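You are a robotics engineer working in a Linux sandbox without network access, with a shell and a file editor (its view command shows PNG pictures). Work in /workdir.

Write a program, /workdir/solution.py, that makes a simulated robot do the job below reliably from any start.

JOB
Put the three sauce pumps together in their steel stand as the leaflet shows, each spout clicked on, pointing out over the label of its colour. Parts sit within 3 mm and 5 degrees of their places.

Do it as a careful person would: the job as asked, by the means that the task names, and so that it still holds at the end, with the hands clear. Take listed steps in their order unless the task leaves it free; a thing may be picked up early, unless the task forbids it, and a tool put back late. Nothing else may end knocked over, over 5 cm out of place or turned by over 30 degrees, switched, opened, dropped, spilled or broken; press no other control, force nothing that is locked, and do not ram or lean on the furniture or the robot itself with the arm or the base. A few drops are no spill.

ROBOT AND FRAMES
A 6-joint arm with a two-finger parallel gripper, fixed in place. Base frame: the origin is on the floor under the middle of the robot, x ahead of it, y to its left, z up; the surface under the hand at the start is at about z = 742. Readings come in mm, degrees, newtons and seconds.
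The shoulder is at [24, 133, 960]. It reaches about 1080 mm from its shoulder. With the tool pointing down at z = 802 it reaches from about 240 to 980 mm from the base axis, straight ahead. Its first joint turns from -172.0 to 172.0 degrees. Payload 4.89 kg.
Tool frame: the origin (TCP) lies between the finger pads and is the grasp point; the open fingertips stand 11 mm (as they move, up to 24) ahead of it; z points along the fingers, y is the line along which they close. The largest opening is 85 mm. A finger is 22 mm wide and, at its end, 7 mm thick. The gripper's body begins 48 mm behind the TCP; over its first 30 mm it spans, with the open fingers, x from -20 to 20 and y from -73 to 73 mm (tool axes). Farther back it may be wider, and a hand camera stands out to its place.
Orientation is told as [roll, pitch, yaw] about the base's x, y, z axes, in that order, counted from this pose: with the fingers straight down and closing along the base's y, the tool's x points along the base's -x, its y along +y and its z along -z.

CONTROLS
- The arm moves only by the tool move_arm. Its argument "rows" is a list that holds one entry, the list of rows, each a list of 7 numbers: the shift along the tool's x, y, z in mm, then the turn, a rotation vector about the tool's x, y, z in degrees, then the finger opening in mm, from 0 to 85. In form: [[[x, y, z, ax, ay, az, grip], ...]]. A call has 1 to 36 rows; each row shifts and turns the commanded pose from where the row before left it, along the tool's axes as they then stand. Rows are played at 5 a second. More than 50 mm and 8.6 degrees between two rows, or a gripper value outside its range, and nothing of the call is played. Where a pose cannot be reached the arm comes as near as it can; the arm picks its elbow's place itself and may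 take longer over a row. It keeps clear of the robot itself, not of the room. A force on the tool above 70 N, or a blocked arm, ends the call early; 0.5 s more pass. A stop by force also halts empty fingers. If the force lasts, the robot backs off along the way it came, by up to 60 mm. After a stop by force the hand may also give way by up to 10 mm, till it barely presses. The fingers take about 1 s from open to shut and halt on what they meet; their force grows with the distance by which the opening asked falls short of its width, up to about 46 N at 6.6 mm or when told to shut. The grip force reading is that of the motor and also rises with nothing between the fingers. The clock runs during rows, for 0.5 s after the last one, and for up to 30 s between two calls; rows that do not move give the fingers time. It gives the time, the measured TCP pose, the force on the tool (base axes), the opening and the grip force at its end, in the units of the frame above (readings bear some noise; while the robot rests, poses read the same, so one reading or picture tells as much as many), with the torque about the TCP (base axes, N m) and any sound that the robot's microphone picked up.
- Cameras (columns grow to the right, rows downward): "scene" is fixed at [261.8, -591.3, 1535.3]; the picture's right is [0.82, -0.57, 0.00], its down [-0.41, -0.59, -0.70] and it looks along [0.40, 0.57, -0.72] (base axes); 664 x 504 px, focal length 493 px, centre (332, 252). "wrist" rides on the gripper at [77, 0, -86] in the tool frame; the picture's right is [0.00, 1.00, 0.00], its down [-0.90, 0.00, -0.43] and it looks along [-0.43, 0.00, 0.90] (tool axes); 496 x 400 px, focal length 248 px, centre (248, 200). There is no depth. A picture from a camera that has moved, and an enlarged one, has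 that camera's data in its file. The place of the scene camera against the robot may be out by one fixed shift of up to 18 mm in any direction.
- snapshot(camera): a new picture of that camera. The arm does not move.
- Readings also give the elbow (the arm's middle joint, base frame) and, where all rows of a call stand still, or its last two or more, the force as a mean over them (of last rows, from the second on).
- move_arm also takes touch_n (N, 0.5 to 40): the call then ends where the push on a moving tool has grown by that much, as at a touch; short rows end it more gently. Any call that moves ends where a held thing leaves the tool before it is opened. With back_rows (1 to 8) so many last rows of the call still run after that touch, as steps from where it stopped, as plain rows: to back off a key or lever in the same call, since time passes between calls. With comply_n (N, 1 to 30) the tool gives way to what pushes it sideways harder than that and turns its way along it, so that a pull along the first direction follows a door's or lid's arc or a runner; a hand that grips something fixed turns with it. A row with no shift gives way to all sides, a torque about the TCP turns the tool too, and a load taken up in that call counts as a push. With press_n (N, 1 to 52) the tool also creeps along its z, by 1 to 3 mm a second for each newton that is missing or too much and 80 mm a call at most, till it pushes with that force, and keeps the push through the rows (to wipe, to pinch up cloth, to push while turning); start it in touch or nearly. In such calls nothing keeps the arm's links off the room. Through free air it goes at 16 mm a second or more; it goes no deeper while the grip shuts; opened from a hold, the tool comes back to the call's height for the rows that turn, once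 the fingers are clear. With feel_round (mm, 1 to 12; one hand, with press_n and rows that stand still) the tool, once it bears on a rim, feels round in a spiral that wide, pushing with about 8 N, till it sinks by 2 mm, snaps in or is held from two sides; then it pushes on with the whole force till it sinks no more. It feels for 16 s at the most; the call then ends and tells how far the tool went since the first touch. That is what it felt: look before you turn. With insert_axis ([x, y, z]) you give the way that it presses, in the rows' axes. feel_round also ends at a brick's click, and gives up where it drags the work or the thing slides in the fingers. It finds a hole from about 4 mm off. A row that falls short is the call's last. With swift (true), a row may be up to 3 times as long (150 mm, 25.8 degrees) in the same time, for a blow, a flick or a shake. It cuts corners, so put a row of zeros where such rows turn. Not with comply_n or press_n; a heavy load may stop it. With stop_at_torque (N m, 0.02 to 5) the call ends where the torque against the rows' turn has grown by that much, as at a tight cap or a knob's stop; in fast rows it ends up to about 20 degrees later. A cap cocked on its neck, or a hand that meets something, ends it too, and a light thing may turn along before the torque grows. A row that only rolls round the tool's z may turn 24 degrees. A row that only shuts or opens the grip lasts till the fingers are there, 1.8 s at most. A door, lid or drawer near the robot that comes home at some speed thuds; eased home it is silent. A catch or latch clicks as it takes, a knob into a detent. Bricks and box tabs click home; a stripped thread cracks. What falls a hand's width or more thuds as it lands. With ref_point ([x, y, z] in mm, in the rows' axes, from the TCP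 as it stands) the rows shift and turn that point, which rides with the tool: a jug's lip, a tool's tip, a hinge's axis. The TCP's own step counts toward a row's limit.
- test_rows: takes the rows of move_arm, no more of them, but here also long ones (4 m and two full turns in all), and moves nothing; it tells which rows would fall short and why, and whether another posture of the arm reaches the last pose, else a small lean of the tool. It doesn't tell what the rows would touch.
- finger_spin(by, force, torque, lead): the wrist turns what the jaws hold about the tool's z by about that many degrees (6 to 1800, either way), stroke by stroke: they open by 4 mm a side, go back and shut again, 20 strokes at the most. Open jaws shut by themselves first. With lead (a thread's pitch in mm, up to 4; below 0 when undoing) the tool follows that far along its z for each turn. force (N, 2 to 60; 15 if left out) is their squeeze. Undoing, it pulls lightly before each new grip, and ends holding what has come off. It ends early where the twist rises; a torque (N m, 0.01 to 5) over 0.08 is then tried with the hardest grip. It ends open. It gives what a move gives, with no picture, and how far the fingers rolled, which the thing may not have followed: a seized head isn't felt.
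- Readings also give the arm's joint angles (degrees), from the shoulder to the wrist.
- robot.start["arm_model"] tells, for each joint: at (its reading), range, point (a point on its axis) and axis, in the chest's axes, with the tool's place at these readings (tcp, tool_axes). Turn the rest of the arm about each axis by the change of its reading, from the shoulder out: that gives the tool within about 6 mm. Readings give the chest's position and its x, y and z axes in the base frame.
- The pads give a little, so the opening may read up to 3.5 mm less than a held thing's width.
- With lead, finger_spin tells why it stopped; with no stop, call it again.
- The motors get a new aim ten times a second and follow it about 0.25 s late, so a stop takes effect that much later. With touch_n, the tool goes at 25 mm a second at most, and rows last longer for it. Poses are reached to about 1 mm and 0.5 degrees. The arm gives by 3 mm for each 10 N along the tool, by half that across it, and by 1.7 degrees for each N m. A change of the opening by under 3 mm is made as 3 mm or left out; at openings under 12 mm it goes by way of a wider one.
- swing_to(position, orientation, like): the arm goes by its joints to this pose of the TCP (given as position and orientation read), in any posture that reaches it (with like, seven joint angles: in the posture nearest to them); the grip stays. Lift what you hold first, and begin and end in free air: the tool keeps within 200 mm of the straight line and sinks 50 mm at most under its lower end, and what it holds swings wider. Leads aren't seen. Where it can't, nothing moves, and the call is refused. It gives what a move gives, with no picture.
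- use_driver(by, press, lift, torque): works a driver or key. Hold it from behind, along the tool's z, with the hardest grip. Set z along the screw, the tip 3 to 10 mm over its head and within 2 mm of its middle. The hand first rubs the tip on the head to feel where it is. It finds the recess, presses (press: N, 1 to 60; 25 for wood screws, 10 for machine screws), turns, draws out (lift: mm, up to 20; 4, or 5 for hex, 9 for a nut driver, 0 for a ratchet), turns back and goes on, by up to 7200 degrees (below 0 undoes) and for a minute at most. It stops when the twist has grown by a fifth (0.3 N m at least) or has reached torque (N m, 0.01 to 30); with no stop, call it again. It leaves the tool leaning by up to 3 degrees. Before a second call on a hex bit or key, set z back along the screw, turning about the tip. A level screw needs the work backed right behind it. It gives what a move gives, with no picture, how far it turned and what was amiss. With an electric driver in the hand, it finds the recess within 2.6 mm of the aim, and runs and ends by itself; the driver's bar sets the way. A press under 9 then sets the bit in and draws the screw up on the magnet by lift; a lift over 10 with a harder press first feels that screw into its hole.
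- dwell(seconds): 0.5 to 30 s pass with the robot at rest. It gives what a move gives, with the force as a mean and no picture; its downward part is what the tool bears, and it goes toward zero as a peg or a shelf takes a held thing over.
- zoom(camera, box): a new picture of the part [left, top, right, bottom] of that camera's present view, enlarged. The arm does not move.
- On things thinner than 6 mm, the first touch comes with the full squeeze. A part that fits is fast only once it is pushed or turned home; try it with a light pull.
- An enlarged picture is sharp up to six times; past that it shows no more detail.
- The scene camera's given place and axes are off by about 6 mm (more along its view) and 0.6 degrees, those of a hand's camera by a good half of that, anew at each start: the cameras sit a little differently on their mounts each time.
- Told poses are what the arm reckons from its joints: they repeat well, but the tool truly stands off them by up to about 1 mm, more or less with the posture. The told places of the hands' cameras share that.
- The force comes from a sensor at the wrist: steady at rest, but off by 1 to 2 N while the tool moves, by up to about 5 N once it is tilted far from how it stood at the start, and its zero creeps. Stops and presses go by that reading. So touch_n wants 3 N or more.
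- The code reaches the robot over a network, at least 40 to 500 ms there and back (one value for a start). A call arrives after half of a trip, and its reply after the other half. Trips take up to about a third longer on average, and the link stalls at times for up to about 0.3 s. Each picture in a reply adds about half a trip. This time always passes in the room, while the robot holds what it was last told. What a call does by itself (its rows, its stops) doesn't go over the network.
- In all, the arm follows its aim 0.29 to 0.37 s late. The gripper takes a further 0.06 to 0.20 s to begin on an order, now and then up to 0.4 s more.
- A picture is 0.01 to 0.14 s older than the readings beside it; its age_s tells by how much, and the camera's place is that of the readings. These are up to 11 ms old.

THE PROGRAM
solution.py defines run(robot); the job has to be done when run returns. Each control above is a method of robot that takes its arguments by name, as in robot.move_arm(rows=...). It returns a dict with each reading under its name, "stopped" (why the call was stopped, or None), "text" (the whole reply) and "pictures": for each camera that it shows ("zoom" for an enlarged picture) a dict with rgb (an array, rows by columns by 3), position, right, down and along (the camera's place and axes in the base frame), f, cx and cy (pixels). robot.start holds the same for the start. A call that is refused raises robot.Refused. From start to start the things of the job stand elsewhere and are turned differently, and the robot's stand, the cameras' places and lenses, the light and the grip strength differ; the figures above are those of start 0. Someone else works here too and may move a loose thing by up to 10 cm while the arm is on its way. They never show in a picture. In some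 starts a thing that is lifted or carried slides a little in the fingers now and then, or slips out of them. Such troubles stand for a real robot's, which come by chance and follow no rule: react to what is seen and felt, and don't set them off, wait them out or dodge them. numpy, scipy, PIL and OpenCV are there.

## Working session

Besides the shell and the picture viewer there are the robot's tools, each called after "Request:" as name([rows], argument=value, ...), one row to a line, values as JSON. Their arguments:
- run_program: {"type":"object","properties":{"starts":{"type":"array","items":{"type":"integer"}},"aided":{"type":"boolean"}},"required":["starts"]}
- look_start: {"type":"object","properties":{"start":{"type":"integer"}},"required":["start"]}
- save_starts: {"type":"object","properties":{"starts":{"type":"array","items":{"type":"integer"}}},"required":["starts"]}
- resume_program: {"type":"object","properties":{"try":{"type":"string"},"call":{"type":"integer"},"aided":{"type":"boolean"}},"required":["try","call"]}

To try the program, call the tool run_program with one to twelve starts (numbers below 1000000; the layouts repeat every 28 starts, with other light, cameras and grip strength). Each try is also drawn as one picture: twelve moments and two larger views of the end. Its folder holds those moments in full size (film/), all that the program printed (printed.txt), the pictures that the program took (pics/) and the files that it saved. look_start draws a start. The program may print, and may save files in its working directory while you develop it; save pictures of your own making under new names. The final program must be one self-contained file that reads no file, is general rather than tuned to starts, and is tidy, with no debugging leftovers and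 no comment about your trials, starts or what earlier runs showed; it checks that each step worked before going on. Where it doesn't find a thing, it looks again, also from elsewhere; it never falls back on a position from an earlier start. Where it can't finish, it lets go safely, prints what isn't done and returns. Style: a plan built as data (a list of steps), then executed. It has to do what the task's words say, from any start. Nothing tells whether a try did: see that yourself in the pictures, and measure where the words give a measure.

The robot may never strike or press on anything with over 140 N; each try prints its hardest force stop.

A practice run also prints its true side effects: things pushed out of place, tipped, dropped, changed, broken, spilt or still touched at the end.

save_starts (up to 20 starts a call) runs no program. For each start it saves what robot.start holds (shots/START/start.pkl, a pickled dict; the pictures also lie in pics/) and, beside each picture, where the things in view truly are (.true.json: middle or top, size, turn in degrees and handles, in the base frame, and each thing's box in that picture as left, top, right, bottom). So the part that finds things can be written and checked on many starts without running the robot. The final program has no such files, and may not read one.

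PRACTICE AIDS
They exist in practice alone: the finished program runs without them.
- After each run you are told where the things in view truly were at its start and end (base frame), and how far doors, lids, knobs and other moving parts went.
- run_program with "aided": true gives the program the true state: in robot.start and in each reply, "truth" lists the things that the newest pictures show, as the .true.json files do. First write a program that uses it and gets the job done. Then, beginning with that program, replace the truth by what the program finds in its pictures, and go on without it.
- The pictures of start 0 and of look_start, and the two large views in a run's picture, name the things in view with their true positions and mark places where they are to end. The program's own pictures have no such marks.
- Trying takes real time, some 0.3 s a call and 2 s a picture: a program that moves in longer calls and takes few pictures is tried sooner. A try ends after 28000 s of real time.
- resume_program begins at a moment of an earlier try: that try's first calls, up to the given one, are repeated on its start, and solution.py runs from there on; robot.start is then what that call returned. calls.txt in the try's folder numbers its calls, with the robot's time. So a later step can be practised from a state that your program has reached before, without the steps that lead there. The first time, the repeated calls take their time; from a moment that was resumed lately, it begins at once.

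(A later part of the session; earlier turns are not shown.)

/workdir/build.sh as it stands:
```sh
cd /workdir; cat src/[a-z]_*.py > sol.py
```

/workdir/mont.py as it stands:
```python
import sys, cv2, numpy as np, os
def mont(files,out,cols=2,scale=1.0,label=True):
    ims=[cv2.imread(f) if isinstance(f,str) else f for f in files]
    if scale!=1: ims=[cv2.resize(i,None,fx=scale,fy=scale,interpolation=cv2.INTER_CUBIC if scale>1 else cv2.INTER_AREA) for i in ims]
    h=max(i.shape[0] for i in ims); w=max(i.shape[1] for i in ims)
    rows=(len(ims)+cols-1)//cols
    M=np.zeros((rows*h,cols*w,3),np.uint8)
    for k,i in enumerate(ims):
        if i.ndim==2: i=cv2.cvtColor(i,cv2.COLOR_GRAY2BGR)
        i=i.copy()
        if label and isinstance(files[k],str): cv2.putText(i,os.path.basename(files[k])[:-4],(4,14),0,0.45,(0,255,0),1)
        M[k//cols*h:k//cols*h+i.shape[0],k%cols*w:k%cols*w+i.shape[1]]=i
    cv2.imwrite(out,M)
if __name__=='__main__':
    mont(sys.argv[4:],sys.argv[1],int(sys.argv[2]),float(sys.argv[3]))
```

```bash
cd /workdir; cat src/c_vision.py; cat t4.py; cat dev.py; cat solution.py
```

```text
# ---------------------------------------------------------------- seeing

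class Picture:
    """A picture, its camera, and what of the hand was in front of it."""

    def __init__(self, data, mount=pose(), hand=None):
        self.told = pose(*data["position"])
        axes = np.array([data["right"], data["down"], data["along"]], float).T
        self.told[:3, :3] = Rotation.from_matrix(axes).as_matrix()
        self.T = self.told @ mount
        self.f, self.middle = data["f"], np.array([data["cx"], data["cy"]]) - 0.5
        self.hand = hand
        self.rgb = np.asarray(data["rgb"], np.float32)
        self.size = np.array(self.rgb.shape[1::-1])
        self.smooth = cv2.GaussianBlur(self.rgb, (0, 0), 0.8)
        self.slopes = [cv2.Sobel(self.smooth, cv2.CV_32F, dx, 1 - dx, scale=0.125) for dx in (1, 0)]
        strength = norm(np.dstack(self.slopes), axis=2)
        self.noise = max(0.35, float(np.percentile(strength[self.smooth.max(2) < 245], 30)))

    def local(self, points):
        return (points - self.T[:3, 3]) @ self.T[:3, :3]

    def pixels(self, points):
        q = self.local(points)
        return self.middle + self.f * q[..., :2] / np.maximum(q[..., 2:], 1.0)

    def sees(self, points, others=()):
        """Which points lie in the picture, hidden neither by the hand nor by other bodies."""
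        uv = self.pixels(points)
        seen = ((uv > 3) & (uv < self.size - 4)).all(1)
        eye = self.T[:3, 3]
        for shape, T in [*others, *([self.hand] if self.hand else [])]:
            rays, to_body = unit(points - eye), apply(T, shape.centre) - eye
            near = seen & (norm(np.cross(rays, to_body), axis=1) < shape.radius)
            if near.any():
                back = inv(T)
                seen[near] = ~shape.hides(apply(back, points[near]), apply(back, eye))
        return seen

    def colours(self, points, others=()):
        """White-balanced colours at those of the points that show."""
        uv = np.round(self.pixels(points[self.sees(points, others)])).astype(int)
        return self.smooth[uv[:, 1], uv[:, 0]]

    def edge_field(self, origin, shape, cell, z):
        """Edge directions (as doubled angles) on a level grid at height z, and its coverage."""
        step = cell / 2
        x, y = np.meshgrid(*(origin[k] + (np.arange(2 * shape[1 - k]) - 0.5) * step for k in (0, 1)))
        points = np.dstack([x, y, np.full_like(x, z)])
        uv = self.pixels(points).astype(np.float32)
        stride = step * self.f / (self.T[2, 3] - z)
        source = cv2.GaussianBlur(self.smooth, (0, 0), 0.4 * stride) if stride > 1.5 else self.smooth
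        flat = cv2.remap(source, uv, None, cv2.INTER_LINEAR, borderMode=cv2.BORDER_REPLICATE)
        gx, gy = (cv2.Sobel(flat, cv2.CV_32F, dx, 1 - dx, scale=0.125) for dx in (1, 0))
        xx, yy, xy = (np.einsum("ijk,ijk->ij", a, b) for a, b in ((gx, gx), (gy, gy), (gx, gy)))
        floor = (2.5 * self.noise * min(stride, 1.0)) ** 2
        weight = 1 / (0.6 * (xx + yy) + 0.6 * cv2.GaussianBlur(xx + yy, (0, 0), 3) + floor)
        directions = np.dstack([(xx - yy) * weight, 2 * xy * weight])
        coarse = points[4::8, 4::8]
        covered = self.sees(coarse.reshape(-1, 3)).reshape(coarse.shape[:2]).astype(np.float32)
        covered = cv2.resize(cv2.erode(covered, np.ones((2, 2))), shape[::-1])
        return cv2.resize(directions, shape[::-1], interpolation=cv2.INTER_AREA), covered

    def misfit(self, points, directions, reach):
        """Match model edge points to picture edges up to about reach (mm) away.

        Gives each point's offset in mm, its edge strength (0 to 1), and the direction
        in space in which moving the point makes the offset grow.
        """
        uv, q = self.pixels(points), self.local(points)
        along = unit(self.pixels(points + 0.1 * directions) - uv)
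        across = np.c_[-along[:, 1], along[:, 0]]
        scale = self.f / q[:, 2]
        width = np.maximum(reach * scale, 1.2)
        steps = np.arange(-np.ceil(1.6 * width.max()) - 1, np.ceil(1.6 * width.max()) + 1.5)
        line = uv[:, None] + across[:, None] * steps[:, None]
        gx, gy = (sum(cv2.remap(g, (line + k * along[:, None]).astype(np.float32), None, cv2.INTER_CUBIC,
                                borderMode=cv2.BORDER_REPLICATE) for k in (-1.5, 0, 1.5)) / 3
                  for g in self.slopes)
        normal, tangent = (norm(gx * d[:, 0, None, None] + gy * d[:, 1, None, None], axis=2)
                           for d in (across, along))
        a, b, c = normal[:, :-2], normal[:, 1:-1], normal[:, 2:]
        offset = steps[1:-1] + 0.5 * (a - c) / np.minimum(a - 2 * b + c, -1e-6)
        clear = np.maximum(b - 1.5 * tangent[:, 1:-1], 0) * ((b >= a) & (b >= c)) / self.noise
        best = np.argmax(np.sqrt(clear) * np.exp(-0.5 * (offset / width[:, None]) ** 2), 1)
        row = np.arange(len(points))
        strength = np.clip((clear[row, best] - 1.0) / 2.0, 0, 1)
        outward = np.c_[across, -(across * q[:, :2]).sum(1) / q[:, 2]] @ self.T[:3, :3].T
        return np.where(strength > 0, -offset[row, best] / scale, 0), strength, outward, scale


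def matches(picture, shape, T, others, reach):
    """Weighted edge matches of a shape in a picture, or None where it is out of view."""
    points, directions = shape.seen_from(apply(inv(T), picture.T[:3, 3]))
    points, directions = apply(T, points), directions @ T[:3, :3].T
    seen = picture.sees(points, others)
    if seen.sum() < 12:
        return None
    points = points[seen]
    offset, strength, outward, scale = picture.misfit(points, directions[seen], reach)
    blur = 0.15 + 0.4 / scale
    weight = strength / (1 + (offset / (0.4 * reach + blur)) ** 2) ** 2 / blur ** 2 / 8
    support = strength / (1 + (offset / (1.6 * blur)) ** 4)
    return points, offset, outward, weight, support


def leverage(frame, points, outward):
    """How the offsets change with a small twist given in a frame."""
    arm, push = apply(inv(frame), points), outward @ frame[:3, :3]
    return np.c_[push, np.radians(np.cross(arm, push))]


def fit(shape, T, pictures, slack, others=(), frame=None, start=np.zeros(6), reach=(3, 2, 1.2, 0.7, 0.5)):
    """Fit a shape's edges to pictures; gives its pose and the share of its edges that show.

    slack is how far it may be expected to shift along and turn about the axes of frame.
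    """
    frame = pose(*apply(T, shape.centre)) if frame is None else frame
    stiffness, v, support = 1 / np.square(slack), np.array(start, float), []
    for r in (*reach, reach[-1]):
        now = frame @ twist(v) @ inv(frame) @ T
        H, g, support = np.diag(stiffness), stiffness * v, []
        for picture in pictures:
            found = matches(picture, shape, now, others, r)
            if found:
                points, offset, outward, weight, shown = found
                J = leverage(frame @ pose(*v[:3]), points, outward)
                H, g = H + J.T @ (J * weight[:, None]), g + J.T @ (offset * weight)
                support.append(shown)
        v -= np.linalg.solve(H, g)
    support = np.concatenate(support) if support else np.zeros(1)
    return frame @ twist(v) @ inv(frame) @ T, support.sum() / (len(support) + 10)


@lru_cache(maxsize=None)
def stencil(kind, rest, yaw, cell):
    """What edge_field gives round a thing that rests so, turned by yaw."""
    T = rest.pose(0, 0, 0, yaw)
    points, directions = kind.shape.seen_from(apply(inv(T), [0.01, 0.02, 5000]))
    points, directions = apply(T, points), directions @ T[:3, :3].T
    points[:, :2] -= apply(T, kind.shape.centre)[:2]
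    half = int(kind.shape.radius / cell) + 3
    image = np.zeros((2 * half + 1, 2 * half + 1, 2 * len(rest.levels)), np.float32)
    angle = 2 * np.arctan2(directions[:, 0], -directions[:, 1])
    u, v = np.round(points[:, :2] / cell + half).astype(int).T
    count = 0
    for k, level in enumerate(rest.levels):
        near = (abs(points[:, 2] - level) < 4.5) & (abs(directions[:, 2]) < 0.4)
        np.add.at(image, (v[near], u[near], 2 * k), np.cos(angle[near]))
        np.add.at(image, (v[near], u[near], 2 * k + 1), np.sin(angle[near]))
        count += near.sum()
    return cv2.GaussianBlur(image, (0, 0), 0.6) / count


def spot(kind, rest, pictures, low, high, floor, count, cell=2.0):
    """The likeliest poses of a thing resting so with its middle between two corners."""
    half = int(kind.shape.radius / cell) + 3
    origin = np.asarray(low[:2]) - half * cell
    shape = tuple(int(n) + 2 * half + 1 for n in (np.subtract(high[:2], low[:2]) / cell)[::-1])
    layers = []
    for level in rest.levels:
        fields = [p.edge_field(origin, shape, cell, floor + level) for p in pictures]
        cover = np.maximum(sum(c for _, c in fields), 1.0 + 0.5 * (len(pictures) > 2))
        layers.append(sum(f * c[..., None] for f, c in fields) / cover[..., None])
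    layers = np.dstack(layers).astype(np.float32)
    turns = int(np.radians(rest.period) * kind.shape.radius / cell / 2.2) + 1
    best, best_yaw = -1.0, 0.0
    for yaw in np.arange(turns) * rest.period / turns:
        score = cv2.matchTemplate(layers, stencil(kind, rest, yaw, cell), cv2.TM_CCORR)
        best, best_yaw = np.maximum(best, score), np.where(score > best, yaw, best_yaw)
    found = []
    for _ in range(count):
        v, u = np.unravel_index(np.argmax(best), best.shape)
        T = rest.pose(0, 0, floor, best_yaw[v, u])
        T[:2, 3] += np.add(low[:2], [u * cell, v * cell]) - apply(T, kind.shape.centre)[:2]
        found.append((T, float(best[v, u])))
        cv2.circle(best, (int(u), int(v)), 5, -1.0, -1)
    return found
from sol import *
import pickle, json, time
from mont import mont
np.set_printoptions(suppress=True,precision=2,linewidth=180)
def overlay(p,bodies,s=1):
    im=cv2.resize(np.ascontiguousarray(p.rgb[:,:,::-1]).astype(np.uint8),None,fx=s,fy=s,interpolation=cv2.INTER_CUBIC)
    for sh,T in bodies:
        P=apply(T,sh.seen_from(apply(inv(T),p.T[:3,3]))[0]); P=P[p.sees(P)]
        for u in (p.pixels(P)+.5)*s-.5: cv2.circle(im,(int(u[0]*16),int(u[1]*16)),10,(0,255,0),-1,cv2.LINE_AA,4)
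    return im
if __name__=='__main__':
  out=[];M={}
  for s in range(28):
    d=pickle.load(open(f'shots/{s}/start.pkl','rb')); p=Picture(d['pictures']['scene']); t=time.time()
    C=spot(MAT,MAT.rests[0],[p],[200,-800],[900,500],741,5,cell=6.0)
    R=[]
    for T,sc in C:
        T,f=fit(MAT.shape,T,[p],[20,20,1,.1,.1,3],reach=(12,8,5,3,2))
        c=p.colours(apply(T,MAT.paint)); blue=np.mean(c[:,2]>1.25*c[:,0]+3)
        R.append((f*blue,f,blue,sc,T))
    R.sort(key=lambda r:-r[0]); T=R[0][-1]
    if T[:2,0]@T[:2,3]<0: T=T@pose(yaw=180)
    L,f=fit(LEAFLET,T,[p],[20,20,1,.1,.1,3],reach=(12,8,5,3,2))
    print(s,np.array(R[0][:4]),np.array(R[1][:4]),T[:3,3],heading(T[:,0]).round(1),'leaf',untwist(inv(T)@L),round(f,2),round(time.time()-t,1),round(p.noise,2))
    M[s]=T
    out.append(overlay(p,[(MAT.shape,T)]+[(f,T) for f in FURNITURE]))
  pickle.dump(M,open('tmp/mats.pkl','wb'))
  mont([out[i] for i in (0,9,11,15,21,25)],'tmp/a.png',3)
  Q={}
  for s in range(28):
    for t in json.load(open(f'shots/{s}/pics/000_scene.true.json'))['things']: Q.setdefault(t['name'].split()[-1],[]).append(apply(inv(M[s]),t['centre']))
  for k,v in Q.items(): print(k,np.min(v,0),np.max(v,0))
import numpy as np, pickle, json
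from scipy.spatial.transform import Rotation as Rot
R0=np.diag([-1.,1,-1])
def pose(p,R):
    T=np.eye(4); T[:3,:3]=R; T[:3,3]=p; return T
def rpy(r,p,y): return Rot.from_euler('xyz',[r,p,y],degrees=True).as_matrix()
def tool(p,yaw=0,lean=0):
    # lean>0: fingers point away from the camera side
    return pose(p,rpy(0,-lean,yaw)@R0)
class Arm:
    def __init__(s,robot):
        s.robot=robot; s.grip=85; s.note(robot.start); s.log=[]
    def note(s,r):
        s.r=r; s.T=pose(r['position'],rpy(*r['orientation'])@R0)
        if 'truth' in r: s.truth=r['truth']
        return r
    def show(s,tag=''):
        r=s.r; print(tag,r['time_s'],r['position'],r['orientation'],'F',r['ft_force'],'M',r['wrist_torque'],'op',r['opening'],r['finger_force'],'stop',r['stopped'],[l for l in r['text'].split('\n') if l.split(':')[0] not in ('time_s','position','orientation','ft_force','wrist_torque','opening','finger_force','joint angles','elbow','chest position','chest axes',"joints allow a turn about the tool's z of")])
    def rows(s,A,B,step=45,turn=8):
        rv=Rot.from_matrix(A[:3,:3].T@B[:3,:3]).as_rotvec()
        n=int(max(1,np.ceil(np.linalg.norm(B[:3,3]-A[:3,3])/step),np.ceil(np.degrees(np.linalg.norm(rv))/turn)))
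        out=[];P=A
        for k in range(1,n+1):
            Q=pose(A[:3,3]+(B[:3,3]-A[:3,3])*k/n,A[:3,:3]@Rot.from_rotvec(rv*k/n).as_matrix())
            D=np.linalg.inv(P)@Q; P=Q
            out.append([*map(float,D[:3,3]),*map(float,Rot.from_matrix(D[:3,:3]).as_rotvec(degrees=True)),float(s.grip)])
        return out
    def go(s,*Ts,step=45,turn=8,still=0,**kw):
        rows=[];A=s.T
        for B in Ts: rows+=s.rows(A,B,step,turn); A=B
        rows+=[[0,0,0,0,0,0,float(s.grip)]]*still
        for i in range(0,len(rows),36):
            s.note(s.robot.move_arm(rows=[rows[i:i+36]],**kw))
            if s.r['stopped']: break
        return s.r
    def shift(s,d,**kw):
        B=s.T.copy(); B[:3,3]+=d; return s.go(B,**kw)
    def fingers(s,g,n=1):
        s.grip=g; return s.note(s.robot.move_arm(rows=[[[0,0,0,0,0,0,float(g)]]*n]))
    def dwell(s,t=0.5): return s.note(s.robot.dwell(seconds=t))
    def snap(s,cam='wrist'):
        r=s.robot.snapshot(camera=cam)
        if 'truth' in r: s.truth=r['truth']
        return r['pictures'][cam]
    def cam(s):
        return s.T@pose([77,0,-86],np.array([[0,1,0],[-.903,0,-.43],[-.43,0,.903]]).T)
    def zoom_at(s,p,size,cam='wrist'):
        if cam=='wrist':
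            C=s.cam(); f,cx,cy=247.5,248,200
        else:
            c=s.robot.start['pictures']['scene'] if 'scene' in s.robot.start.get('pictures',{}) else s.snap('scene'); C=pose(c['position'],np.array([c['right'],c['down'],c['along']]).T); f,cx,cy=c['f'],c['cx'],c['cy']
        q=C[:3,:3].T@(np.array(p)-C[:3,3]); u,v=cx+f*q[0]/q[2],cy+f*q[1]/q[2]; h=f*size/2/q[2]; w=h*cx/cy
        box=[max(0,u-w),max(0,v-h),min(2*cx,u+w),min(2*cy,v+h)]
        r=s.robot.zoom(camera=cam,box=[int(round(b)) for b in box])
        if 'truth' in r: s.truth=r['truth']
        return r['pictures']['zoom']
    def find(s,name,near):
        c=[t for t in s.truth if t['name']==name]
        return min(c,key=lambda t:np.linalg.norm(np.array(t['centre'][:2])-near))
import sys; sys.path.insert(0,'/workdir')
from dev import *
def run(robot):
    a=Arm(robot); truth=list(a.truth)
    al=np.array([0.395,0.5741,-0.7172]); dn=np.array([-0.4065,-0.5909,-0.6968])
    c=np.array([261.8,-591.3,1535.3])+al*700
    for s,op in ((0,85),(0,50),(0,26),(90,50)):
        R=np.array([-al,np.cross(dn,-al),dn]).T; R=Rot.from_matrix(R).as_matrix()@rpy(0,0,s)
        a.grip=op; a.go(pose(c+dn*70+[-40,0,60],R)); a.dwell(); a.show('shown'); a.zoom_at(a.T[:3,3]-dn*90,270,'scene')
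    a.grip=85
    for p,yaw,lean in (([650,-250,1050],0,-10),([650,-250,1000],80,-10),([640,200,1100],0,-10),([500,0,1100],0,30),([600,-350,1100],40,30),([500,350,1100],30,20),([450,-300,1100],0,-20),([450,250,1100],0,-20)):
        a.go(tool(p,yaw,lean)); a.dwell(); a.snap()
    print([t for t in a.truth if 'pump' not in t['name'] or 'drain' in t['name']])
    a.go(tool([550,-245,1000],0)); a.zoom_at([675,-245,770],200)
    print([t for t in a.truth if 'drain' in t['name']])
    sy=-86.08; sc=np.array([558.8,17.9])
    def bay(i,y=0): return sc+(rpy(0,0,sy)@[86*(i-1),y,0])[:2]
    def xfer(p,yaw,z,op,shut,q,yaw2,z2,over,push=8):
        a.go(tool([*p,1030],yaw)); a.fingers(op); a.go(tool([*p,z+30],yaw)); a.go(tool([*p,z],yaw),step=10)
        a.fingers(shut); a.show('grip'); a.go(tool([*p,z+30],yaw),step=10); a.go(tool([*p,1030],yaw)); a.go(tool([*q,1030],yaw2)); a.show('carried')
        a.go(tool([*q,z2+over+10],yaw2));a.go(tool([*q,z2+over],yaw2),step=5)
        a.go(tool([*q,z2-12],yaw2),step=4,touch_n=push); a.show('set %.1f'%z2)
    def leave(op):
        a.fingers(op); a.show('open'); a.shift([0,0,30],step=10); B=a.T.copy(); B[2,3]=1030; a.go(B)
    xfer([689.3,260.2],41.7,833,74,54,bay(1),sy+90,841,55); leave(68)
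    xfer([436.3,303.3],4.6,779,55,33,bay(1,-25),sy+90,870,12); leave(50)
    xfer([741.2,-48.4],0,862,55,30,bay(1,-25),sy+90,885,100); leave(50)
    xfer([613,-276.5],-90,833,45,0,bay(1,-25),sy+90,901,66,35); leave(40)
    a.zoom_at([*bay(1,-25),900],100,'scene')
    xfer([421.5,20.2],-31,770,55,0,bay(1,-25),sy+90,937,18,4)
    for k in range(24):
        a.note(robot.move_arm(rows=[[[0,0,1.5,0,0,0,0]]+[[0]*7]*2])); a.show('   push')
        if a.r['ft_force'][2]>52: break
    leave(50)
    a.zoom_at([*bay(1,-25),900],100,'scene')
    print([ (t['name'],t['centre'],t['foot_top_z'],t['tilt']) for t in a.truth])
```

```bash
cd /workdir; sed -i 's|return cv2.GaussianBlur(image, (0, 0), 0.6) / count|return cv2.GaussianBlur(image, (0, 0), 0.6) / np.float32(count)|' src/c_vision.py; sh build.sh; python3 t4.py; cat shots/0/pics/000_scene.true.json | head -c 1500; ls runs; python3 -c "
import pickle
d=pickle.load(open('shots/0/start.pkl','rb'))
for k,v in d.items():
    if k!='pictures': print(k,v)
print({k:{a:b for a,b in v.items() if a!='rgb'} for k,v in d['pictures'].items()})"
```

```text
0 [0.39 0.62 0.64 0.41] [0.3  0.5  0.59 0.34] [632.37  51.05 741.5 ] -0.3 leaf [ 6.56 -0.42  0.8   0.03  0.03  0.97] 0.56 0.8 1.23
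1 [0.52 0.79 0.66 0.53] [0.43 0.68 0.64 0.5 ] [ 670.09 -189.77  740.59] -0.3 leaf [ 2.42  5.2  -0.8  -0.   -0.03  0.24] 0.49 0.7 1.01
2 [0.37 0.61 0.61 0.36] [0.23 0.51 0.45 0.29] [724.83  93.37 741.75] -0.2 leaf [ 8.63 10.74 -0.78 -0.   -0.02 -0.97] 0.53 0.8 1.05
3 [0.03 0.49 0.07 0.34] [0.02 0.49 0.05 0.41] [422.46  10.34 740.95] -0.0 leaf [ 0.72 -2.34 -0.01 -0.    0.   -0.18] 0.14 0.6 1.28
4 [0.27 0.48 0.57 0.41] [0.23 0.42 0.55 0.41] [742.78 -32.32 740.96] 0.1 leaf [ 0.77 -8.07  0.32  0.04  0.01  1.49] 0.35 0.6 1.06
5 [0.23 0.42 0.55 0.3 ] [0.04 0.39 0.09 0.4 ] [625.63  83.33 740.57] -0.0 leaf [10.89  0.48 -0.4  -0.   -0.    0.25] 0.5 0.7 1.29
6 [0.43 0.65 0.66 0.4 ] [0.18 0.35 0.52 0.26] [739.03  89.54 739.69] -1.2 leaf [-3.25 11.61 -1.58 -0.11 -0.03  0.12] 0.65 0.7 0.95
7 [0.29 0.55 0.52 0.38] [0.22 0.54 0.41 0.47] [717.39  55.8  741.15] 0.5 leaf [10.2   9.09  0.12 -0.   -0.   -1.65] 0.29 0.8 1.21
8 [0.51 0.69 0.73 0.51] [0.4  0.68 0.59 0.49] [768.19  15.87 741.3 ] 0.7 leaf [ 1.1  -5.48 -0.42  0.   -0.02  2.41] 0.5 0.8 1.15
9 [0.3  0.56 0.55 0.39] [0.23 0.47 0.5  0.33] [ 535.1  -469.21  741.53] -44.9 leaf [6.73 0.59 1.01 0.01 0.02 0.88] 0.43 0.8 0.81
10 [0.39 0.62 0.64 0.46] [0.31 0.54 0.57 0.4 ] [731.37  -6.39 741.14] -0.3 leaf [ 3.09 -4.3   0.08 -0.01  0.01  1.71] 0.19 0.7 0.99
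11 [0.32 0.62 0.52 0.5 ] [0.21 0.54 0.39 0.43] [634.6  -11.08 741.04] 0.8 leaf [-9.39  7.08 -0.11  0.   -0.01 -0.11] 0.62 0.7 0.97
12 [0.31 0.53 0.59 0.44] [0.24 0.47 0.5  0.41] [676.97 -56.46 741.2 ] 0.2 leaf [ 4.89  3.86  0.11 -0.   -0.   -0.43] 0.25 0.7 0.9
13 [0.24 0.51 0.48 0.33] [0.22 0.48 0.45 0.38] [628.21 -48.11 741.03] 0.4 leaf [ 7.4   0.03 -0.01  0.   -0.    0.73] 0.34 0.8 1.17
14 [0.22 0.49 0.45 0.33] [0.22 0.42 0.52 0.31] [679.58  15.57 740.9 ] -0.6 leaf [9.02 3.62 0.91 0.05 0.02 1.46] 0.44 0.8 0.77
15 [0.23 0.36 0.63 0.38] [0.17 0.34 0.5  0.37] [668.2  -32.21 741.04] 0.1 leaf [-0.86 -2.87 -0.99  0.01 -0.04  0.47] 0.58 0.8 0.94
16 [0.35 0.55 0.64 0.35] [0.24 0.53 0.45 0.35] [734.94   2.88 741.28] -0.5 leaf [ 5.72 15.08  0.18  0.01  0.    0.12] 0.77 0.7 1.33
17 [0.32 0.52 0.61 0.35] [0.27 0.52 0.52 0.39] [607.38  94.9  740.79] 0.5 leaf [ 4.36 21.13 -0.38  0.   -0.02 -0.02] 0.66 0.7 0.86
18 [0.28 0.62 0.45 0.36] [0.04 0.28 0.14 0.28] [ 540.92 -469.74  741.27] -44.5 leaf [ 0.01 11.64 -1.66 -0.03 -0.01  0.12] 0.72 0.8 1.11
19 [0.45 0.71 0.64 0.46] [0.35 0.61 0.57 0.41] [723.31 -49.99 741.91] 0.7 leaf [ 7.94 13.   -0.16  0.   -0.01 -1.33] 0.48 0.8 0.73
20 [0.43 0.56 0.77 0.45] [0.34 0.49 0.68 0.39] [778.24 -62.32 741.25] 0.1 leaf [ 5.65  0.29  0.06 -0.    0.    1.25] 0.26 0.8 1.23
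21 [0.49 0.74 0.66 0.54] [0.4  0.65 0.61 0.49] [716.3   -9.37 741.02] 0.4 leaf [-0.99 11.66 -0.9  -0.02 -0.02  0.05] 0.79 0.8 1.46
22 [0.35 0.5  0.7  0.34] [0.26 0.43 0.61 0.3 ] [724.19  59.74 741.53] 0.5 leaf [ 2.32  4.09  0.21  0.    0.   -1.2 ] 0.19 0.8 1.42
23 [0.29 0.52 0.57 0.44] [0.28 0.62 0.46 0.35] [617.79 -42.46 741.56] -0.2 leaf [-0.57 -8.65  0.04  0.01  0.    1.08] 0.34 0.7 1.36
24 [0.34 0.65 0.52 0.41] [0.28 0.58 0.48 0.34] [719.91 -51.21 741.77] 0.1 leaf [ 4.21 -2.37  1.03 -0.   -0.01  1.42] 0.43 0.8 1.7
25 [0.23 0.54 0.43 0.47] [0.2  0.54 0.36 0.47] [ 720.96 -258.04  741.31] -0.2 leaf [ 1.82 15.11  0.39  0.01  0.01 -1.48] 0.23 0.7 0.89
26 [0.28 0.5  0.57 0.45] [0.27 0.5  0.55 0.41] [674.05  71.64 741.39] 0.0 leaf [  4.82 -10.6    0.57   0.03   0.02   1.64] 0.57 0.8 1.07
27 [0.08 0.49 0.16 0.39] [0.06 0.48 0.14 0.37] [357.75  70.66 741.02] 0.2 leaf [-1.33 -1.79 -0.04 -0.   -0.    0.64] 0.09 0.7 0.7
stand [-199.61  -86.28   24.12] [218.01 168.9   26.1 ]
pot [-231.86  -61.03   43.09] [510.13 639.01  46.58]
lid [-343.72  -12.9    11.3 ] [274.2  554.58  15.45]
barrel [-309.66 -458.41   13.88] [394.54 224.29  59.19]
plunger [ -47.74 -383.39   55.81] [ 376.23 -135.02   58.21]
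spout [-338.46 -431.6    12.17] [265.54 177.54  15.3 ]
{"time_s": 0.0, "things": [{"name": "sauce pump stand", "centre": [559.0, 18.0, 766.0], "size": [270.0, 132.0, 50.0], "yaw": -86.0, "tilt": 0, "foot_top_z": [741.0, 791.0], "box": [225, 218, 354, 339]}, {"name": "sauce pot", "centre": [713.0, 74.0, 786.0], "size": [58.0, 110.0, 90.0], "yaw": 150.0, "tilt": 0, "foot_top_z": [741.0, 831.0], "box": [320, 192, 349, 254]}, {"name": "pump lid", "centre": [545.0, 210.0, 755.0], "size": [58.0, 110.0, 27.0], "yaw": -92.0, "tilt": 0, "foot_top_z": [741.0, 768.0], "box": [214, 215, 264, 246]}, {"name": "pump barrel", "centre": [856.0, -281.0, 794.0], "size": [36.0, 36.0, 109.0], "yaw": 102.0, "tilt": 0, "foot_top_z": [740.0, 849.0], "box": [489, 269, 519, 317]}, {"name": "pump plunger", "centre": [613.0, -276.0, 798.0], "size": [26.0, 26.0, 106.0], "yaw": -90.0, "tilt": 0, "foot_top_z": [745.0, 851.0], "box": [394, 334, 410, 368]}, {"name": "sauce pot", "centre": [689.0, 261.0, 786.0], "size": [58.0, 110.0, 90.0], "yaw": 132.0, "tilt": 0, "foot_top_z": [741.0, 831.0], "box": [262, 155, 299, 212]}, {"name": "pump lid", "centre": [461.0, 306.0, 755.0], "size": [58.0, 110.0, 27.0], "yaw": -85.0, "tilt": 0, "foot_top_z": [741.0, 768.0], "box": [163, 205, 215, 237]}, {"name": "pump barrel", "centre": [741.0, -48.0, 796.0], "size": [36.0, 36.0, 109.0], "yaw": 132.0, "tilt": 0, "foot_top_z": [741.0, 850.0], "box": [371, 222, 389, 268]}, {"name": "pump plunger", "centre": [675.0, -276.0, 798.0], "size": [26.0, 26.0, 106.0], "yaw": -90.0, "tilt"003_start0
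004_start2
005_start0
006_start0
007_start0
008_start0
009_start0
stopped None
text time_s: 0.0
position: [452.9, 244.1, 1049.9]
orientation: [0.0, 0.0, 0.0]
ft_force: [0.0, 0.0, 0.0]
wrist_torque: [0.0, 0.0, 0.0]
opening: 85.3
finger_force: 0.1
joint angles: [15.0, -5.2, 0.0, 108.7, 103.5, 90.0, 15.0]
elbow: [21.0, -2.9, 1382.9]
chest position: [0.0, -0.0, 960.1]
chest axes: [[1.0, 0.0, 0.0], [0.0, 1.0, 0.0], [0.0, 0.0, 1.0]]
time_s 0.0
position [452.9, 244.1, 1049.9]
orientation [0.0, 0.0, 0.0]
ft_force [0.0, 0.0, 0.0]
wrist_torque [0.0, 0.0, 0.0]
opening 85.3
finger_force 0.1
joint angles [15.0, -5.2, 0.0, 108.7, 103.5, 90.0, 15.0]
elbow [21.0, -2.9, 1382.9]
chest position [0.0, -0.0, 960.1]
chest axes [[1.0, 0.0, 0.0], [0.0, 1.0, 0.0], [0.0, 0.0, 1.0]]
arm_model {'at': [14.98, -5.21, 0.0, 108.68, 103.49, 90.01, 14.98], 'range': [[-170.0, 170.0], [-95.0, 112.0], [0.0, 0.0], [2.0, 164.0], [-66.0, 273.0], [-170.0, 170.0], [-175.0, 175.0]], 'point': [[60.0, 0.0, 0.0], [24.3, 133.3, 0.0], [24.3, 133.3, 0.0], [20.9, -3.2, 423.2], [389.2, 95.3, 331.9], [356.3, 218.0, 331.9], [452.9, 243.9, 231.9]], 'axis': [[0.0, 0.0, 1.0], [-0.2586, 0.966, 0.0], [0.0, 0.0, 0.0], [-0.2586, 0.966, 0.0], [0.2586, -0.966, 0.0], [-0.966, -0.2586, -0.0003], [0.0003, -0.0001, -1.0]], 'slides': [False, False, False, False, False, False, False], 'tcp': [453.0, 243.9, 89.9], 'tool_axes': [[-1.0, -0.0001, -0.0003], [-0.0001, 1.0, -0.0001], [0.0003, -0.0001, -1.0]]}
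{'scene': {'position': array([ 261.8, -591.3, 1535.3]), 'right': array([ 0.8238, -0.5668,  0.    ]), 'down': array([-0.4065, -0.5909, -0.6968]), 'along': array([ 0.395 ,  0.5741, -0.7172]), 'f': 493.2, 'cx': 332.0, 'cy': 252.0, 'age_s': 0.043}, 'wrist': {'position': array([ 376.3,  243.5, 1135.8]), 'right': array([ 1.e-03,  1.e+00, -1.e-04]), 'down': array([ 9.029e-01, -9.000e-04,  4.299e-01]), 'along': array([ 4.299e-01, -5.000e-04, -9.029e-01]), 'f': 247.5, 'cx': 248.0, 'cy': 200.0, 'age_s': 0.044}}
```

View /workdir/start0/pics/000_scene.png

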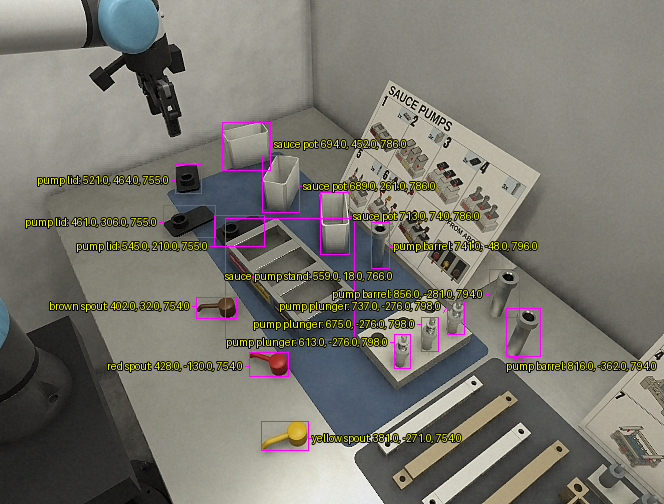

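View /workdir/tmp/a.png

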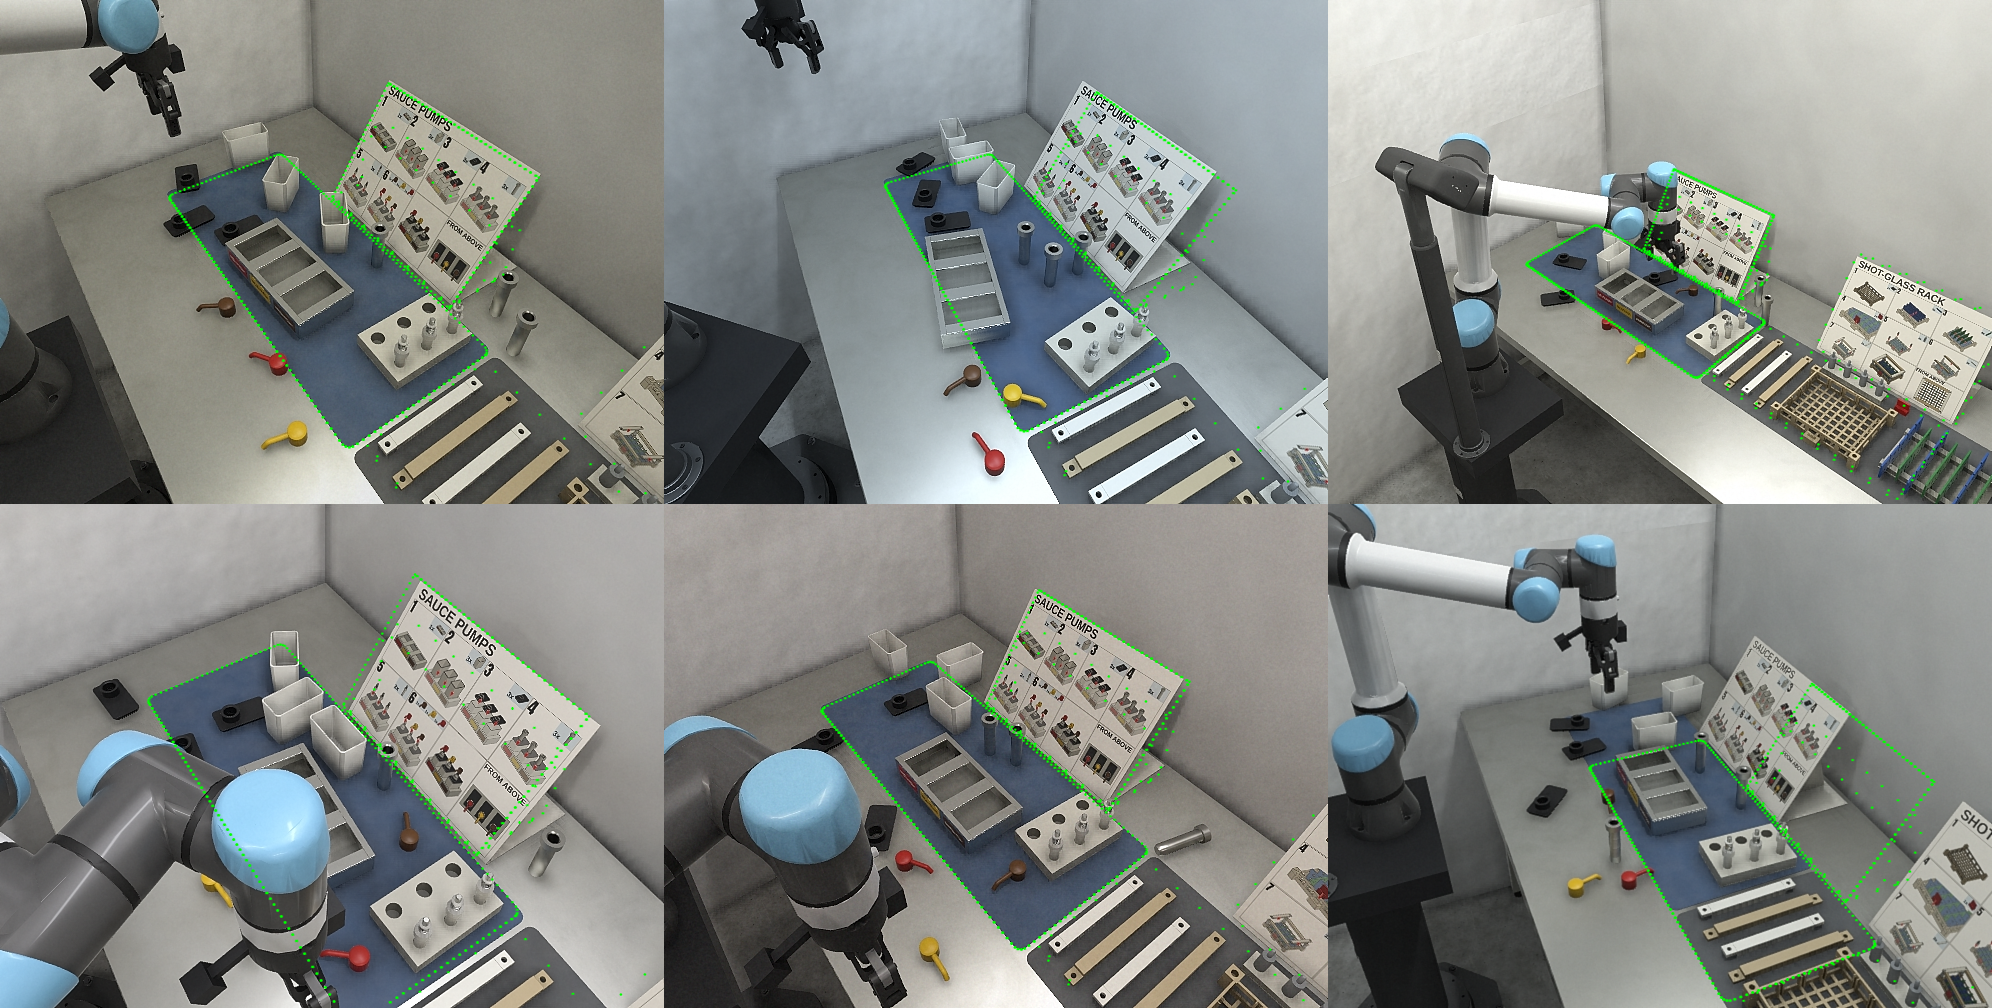

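```bash
cd /workdir; python3 - <<'E'
import pickle,cv2,numpy as np
from mont import mont
out=[]
for s in (3,27,7,10,22,4):
    d=pickle.load(open(f'shots/{s}/start.pkl','rb')); out.append(np.ascontiguousarray(d['pictures']['scene']['rgb'][:,:,::-1]))
mont(out,'tmp/b.png',3)
E
```

```text
(no output)
```

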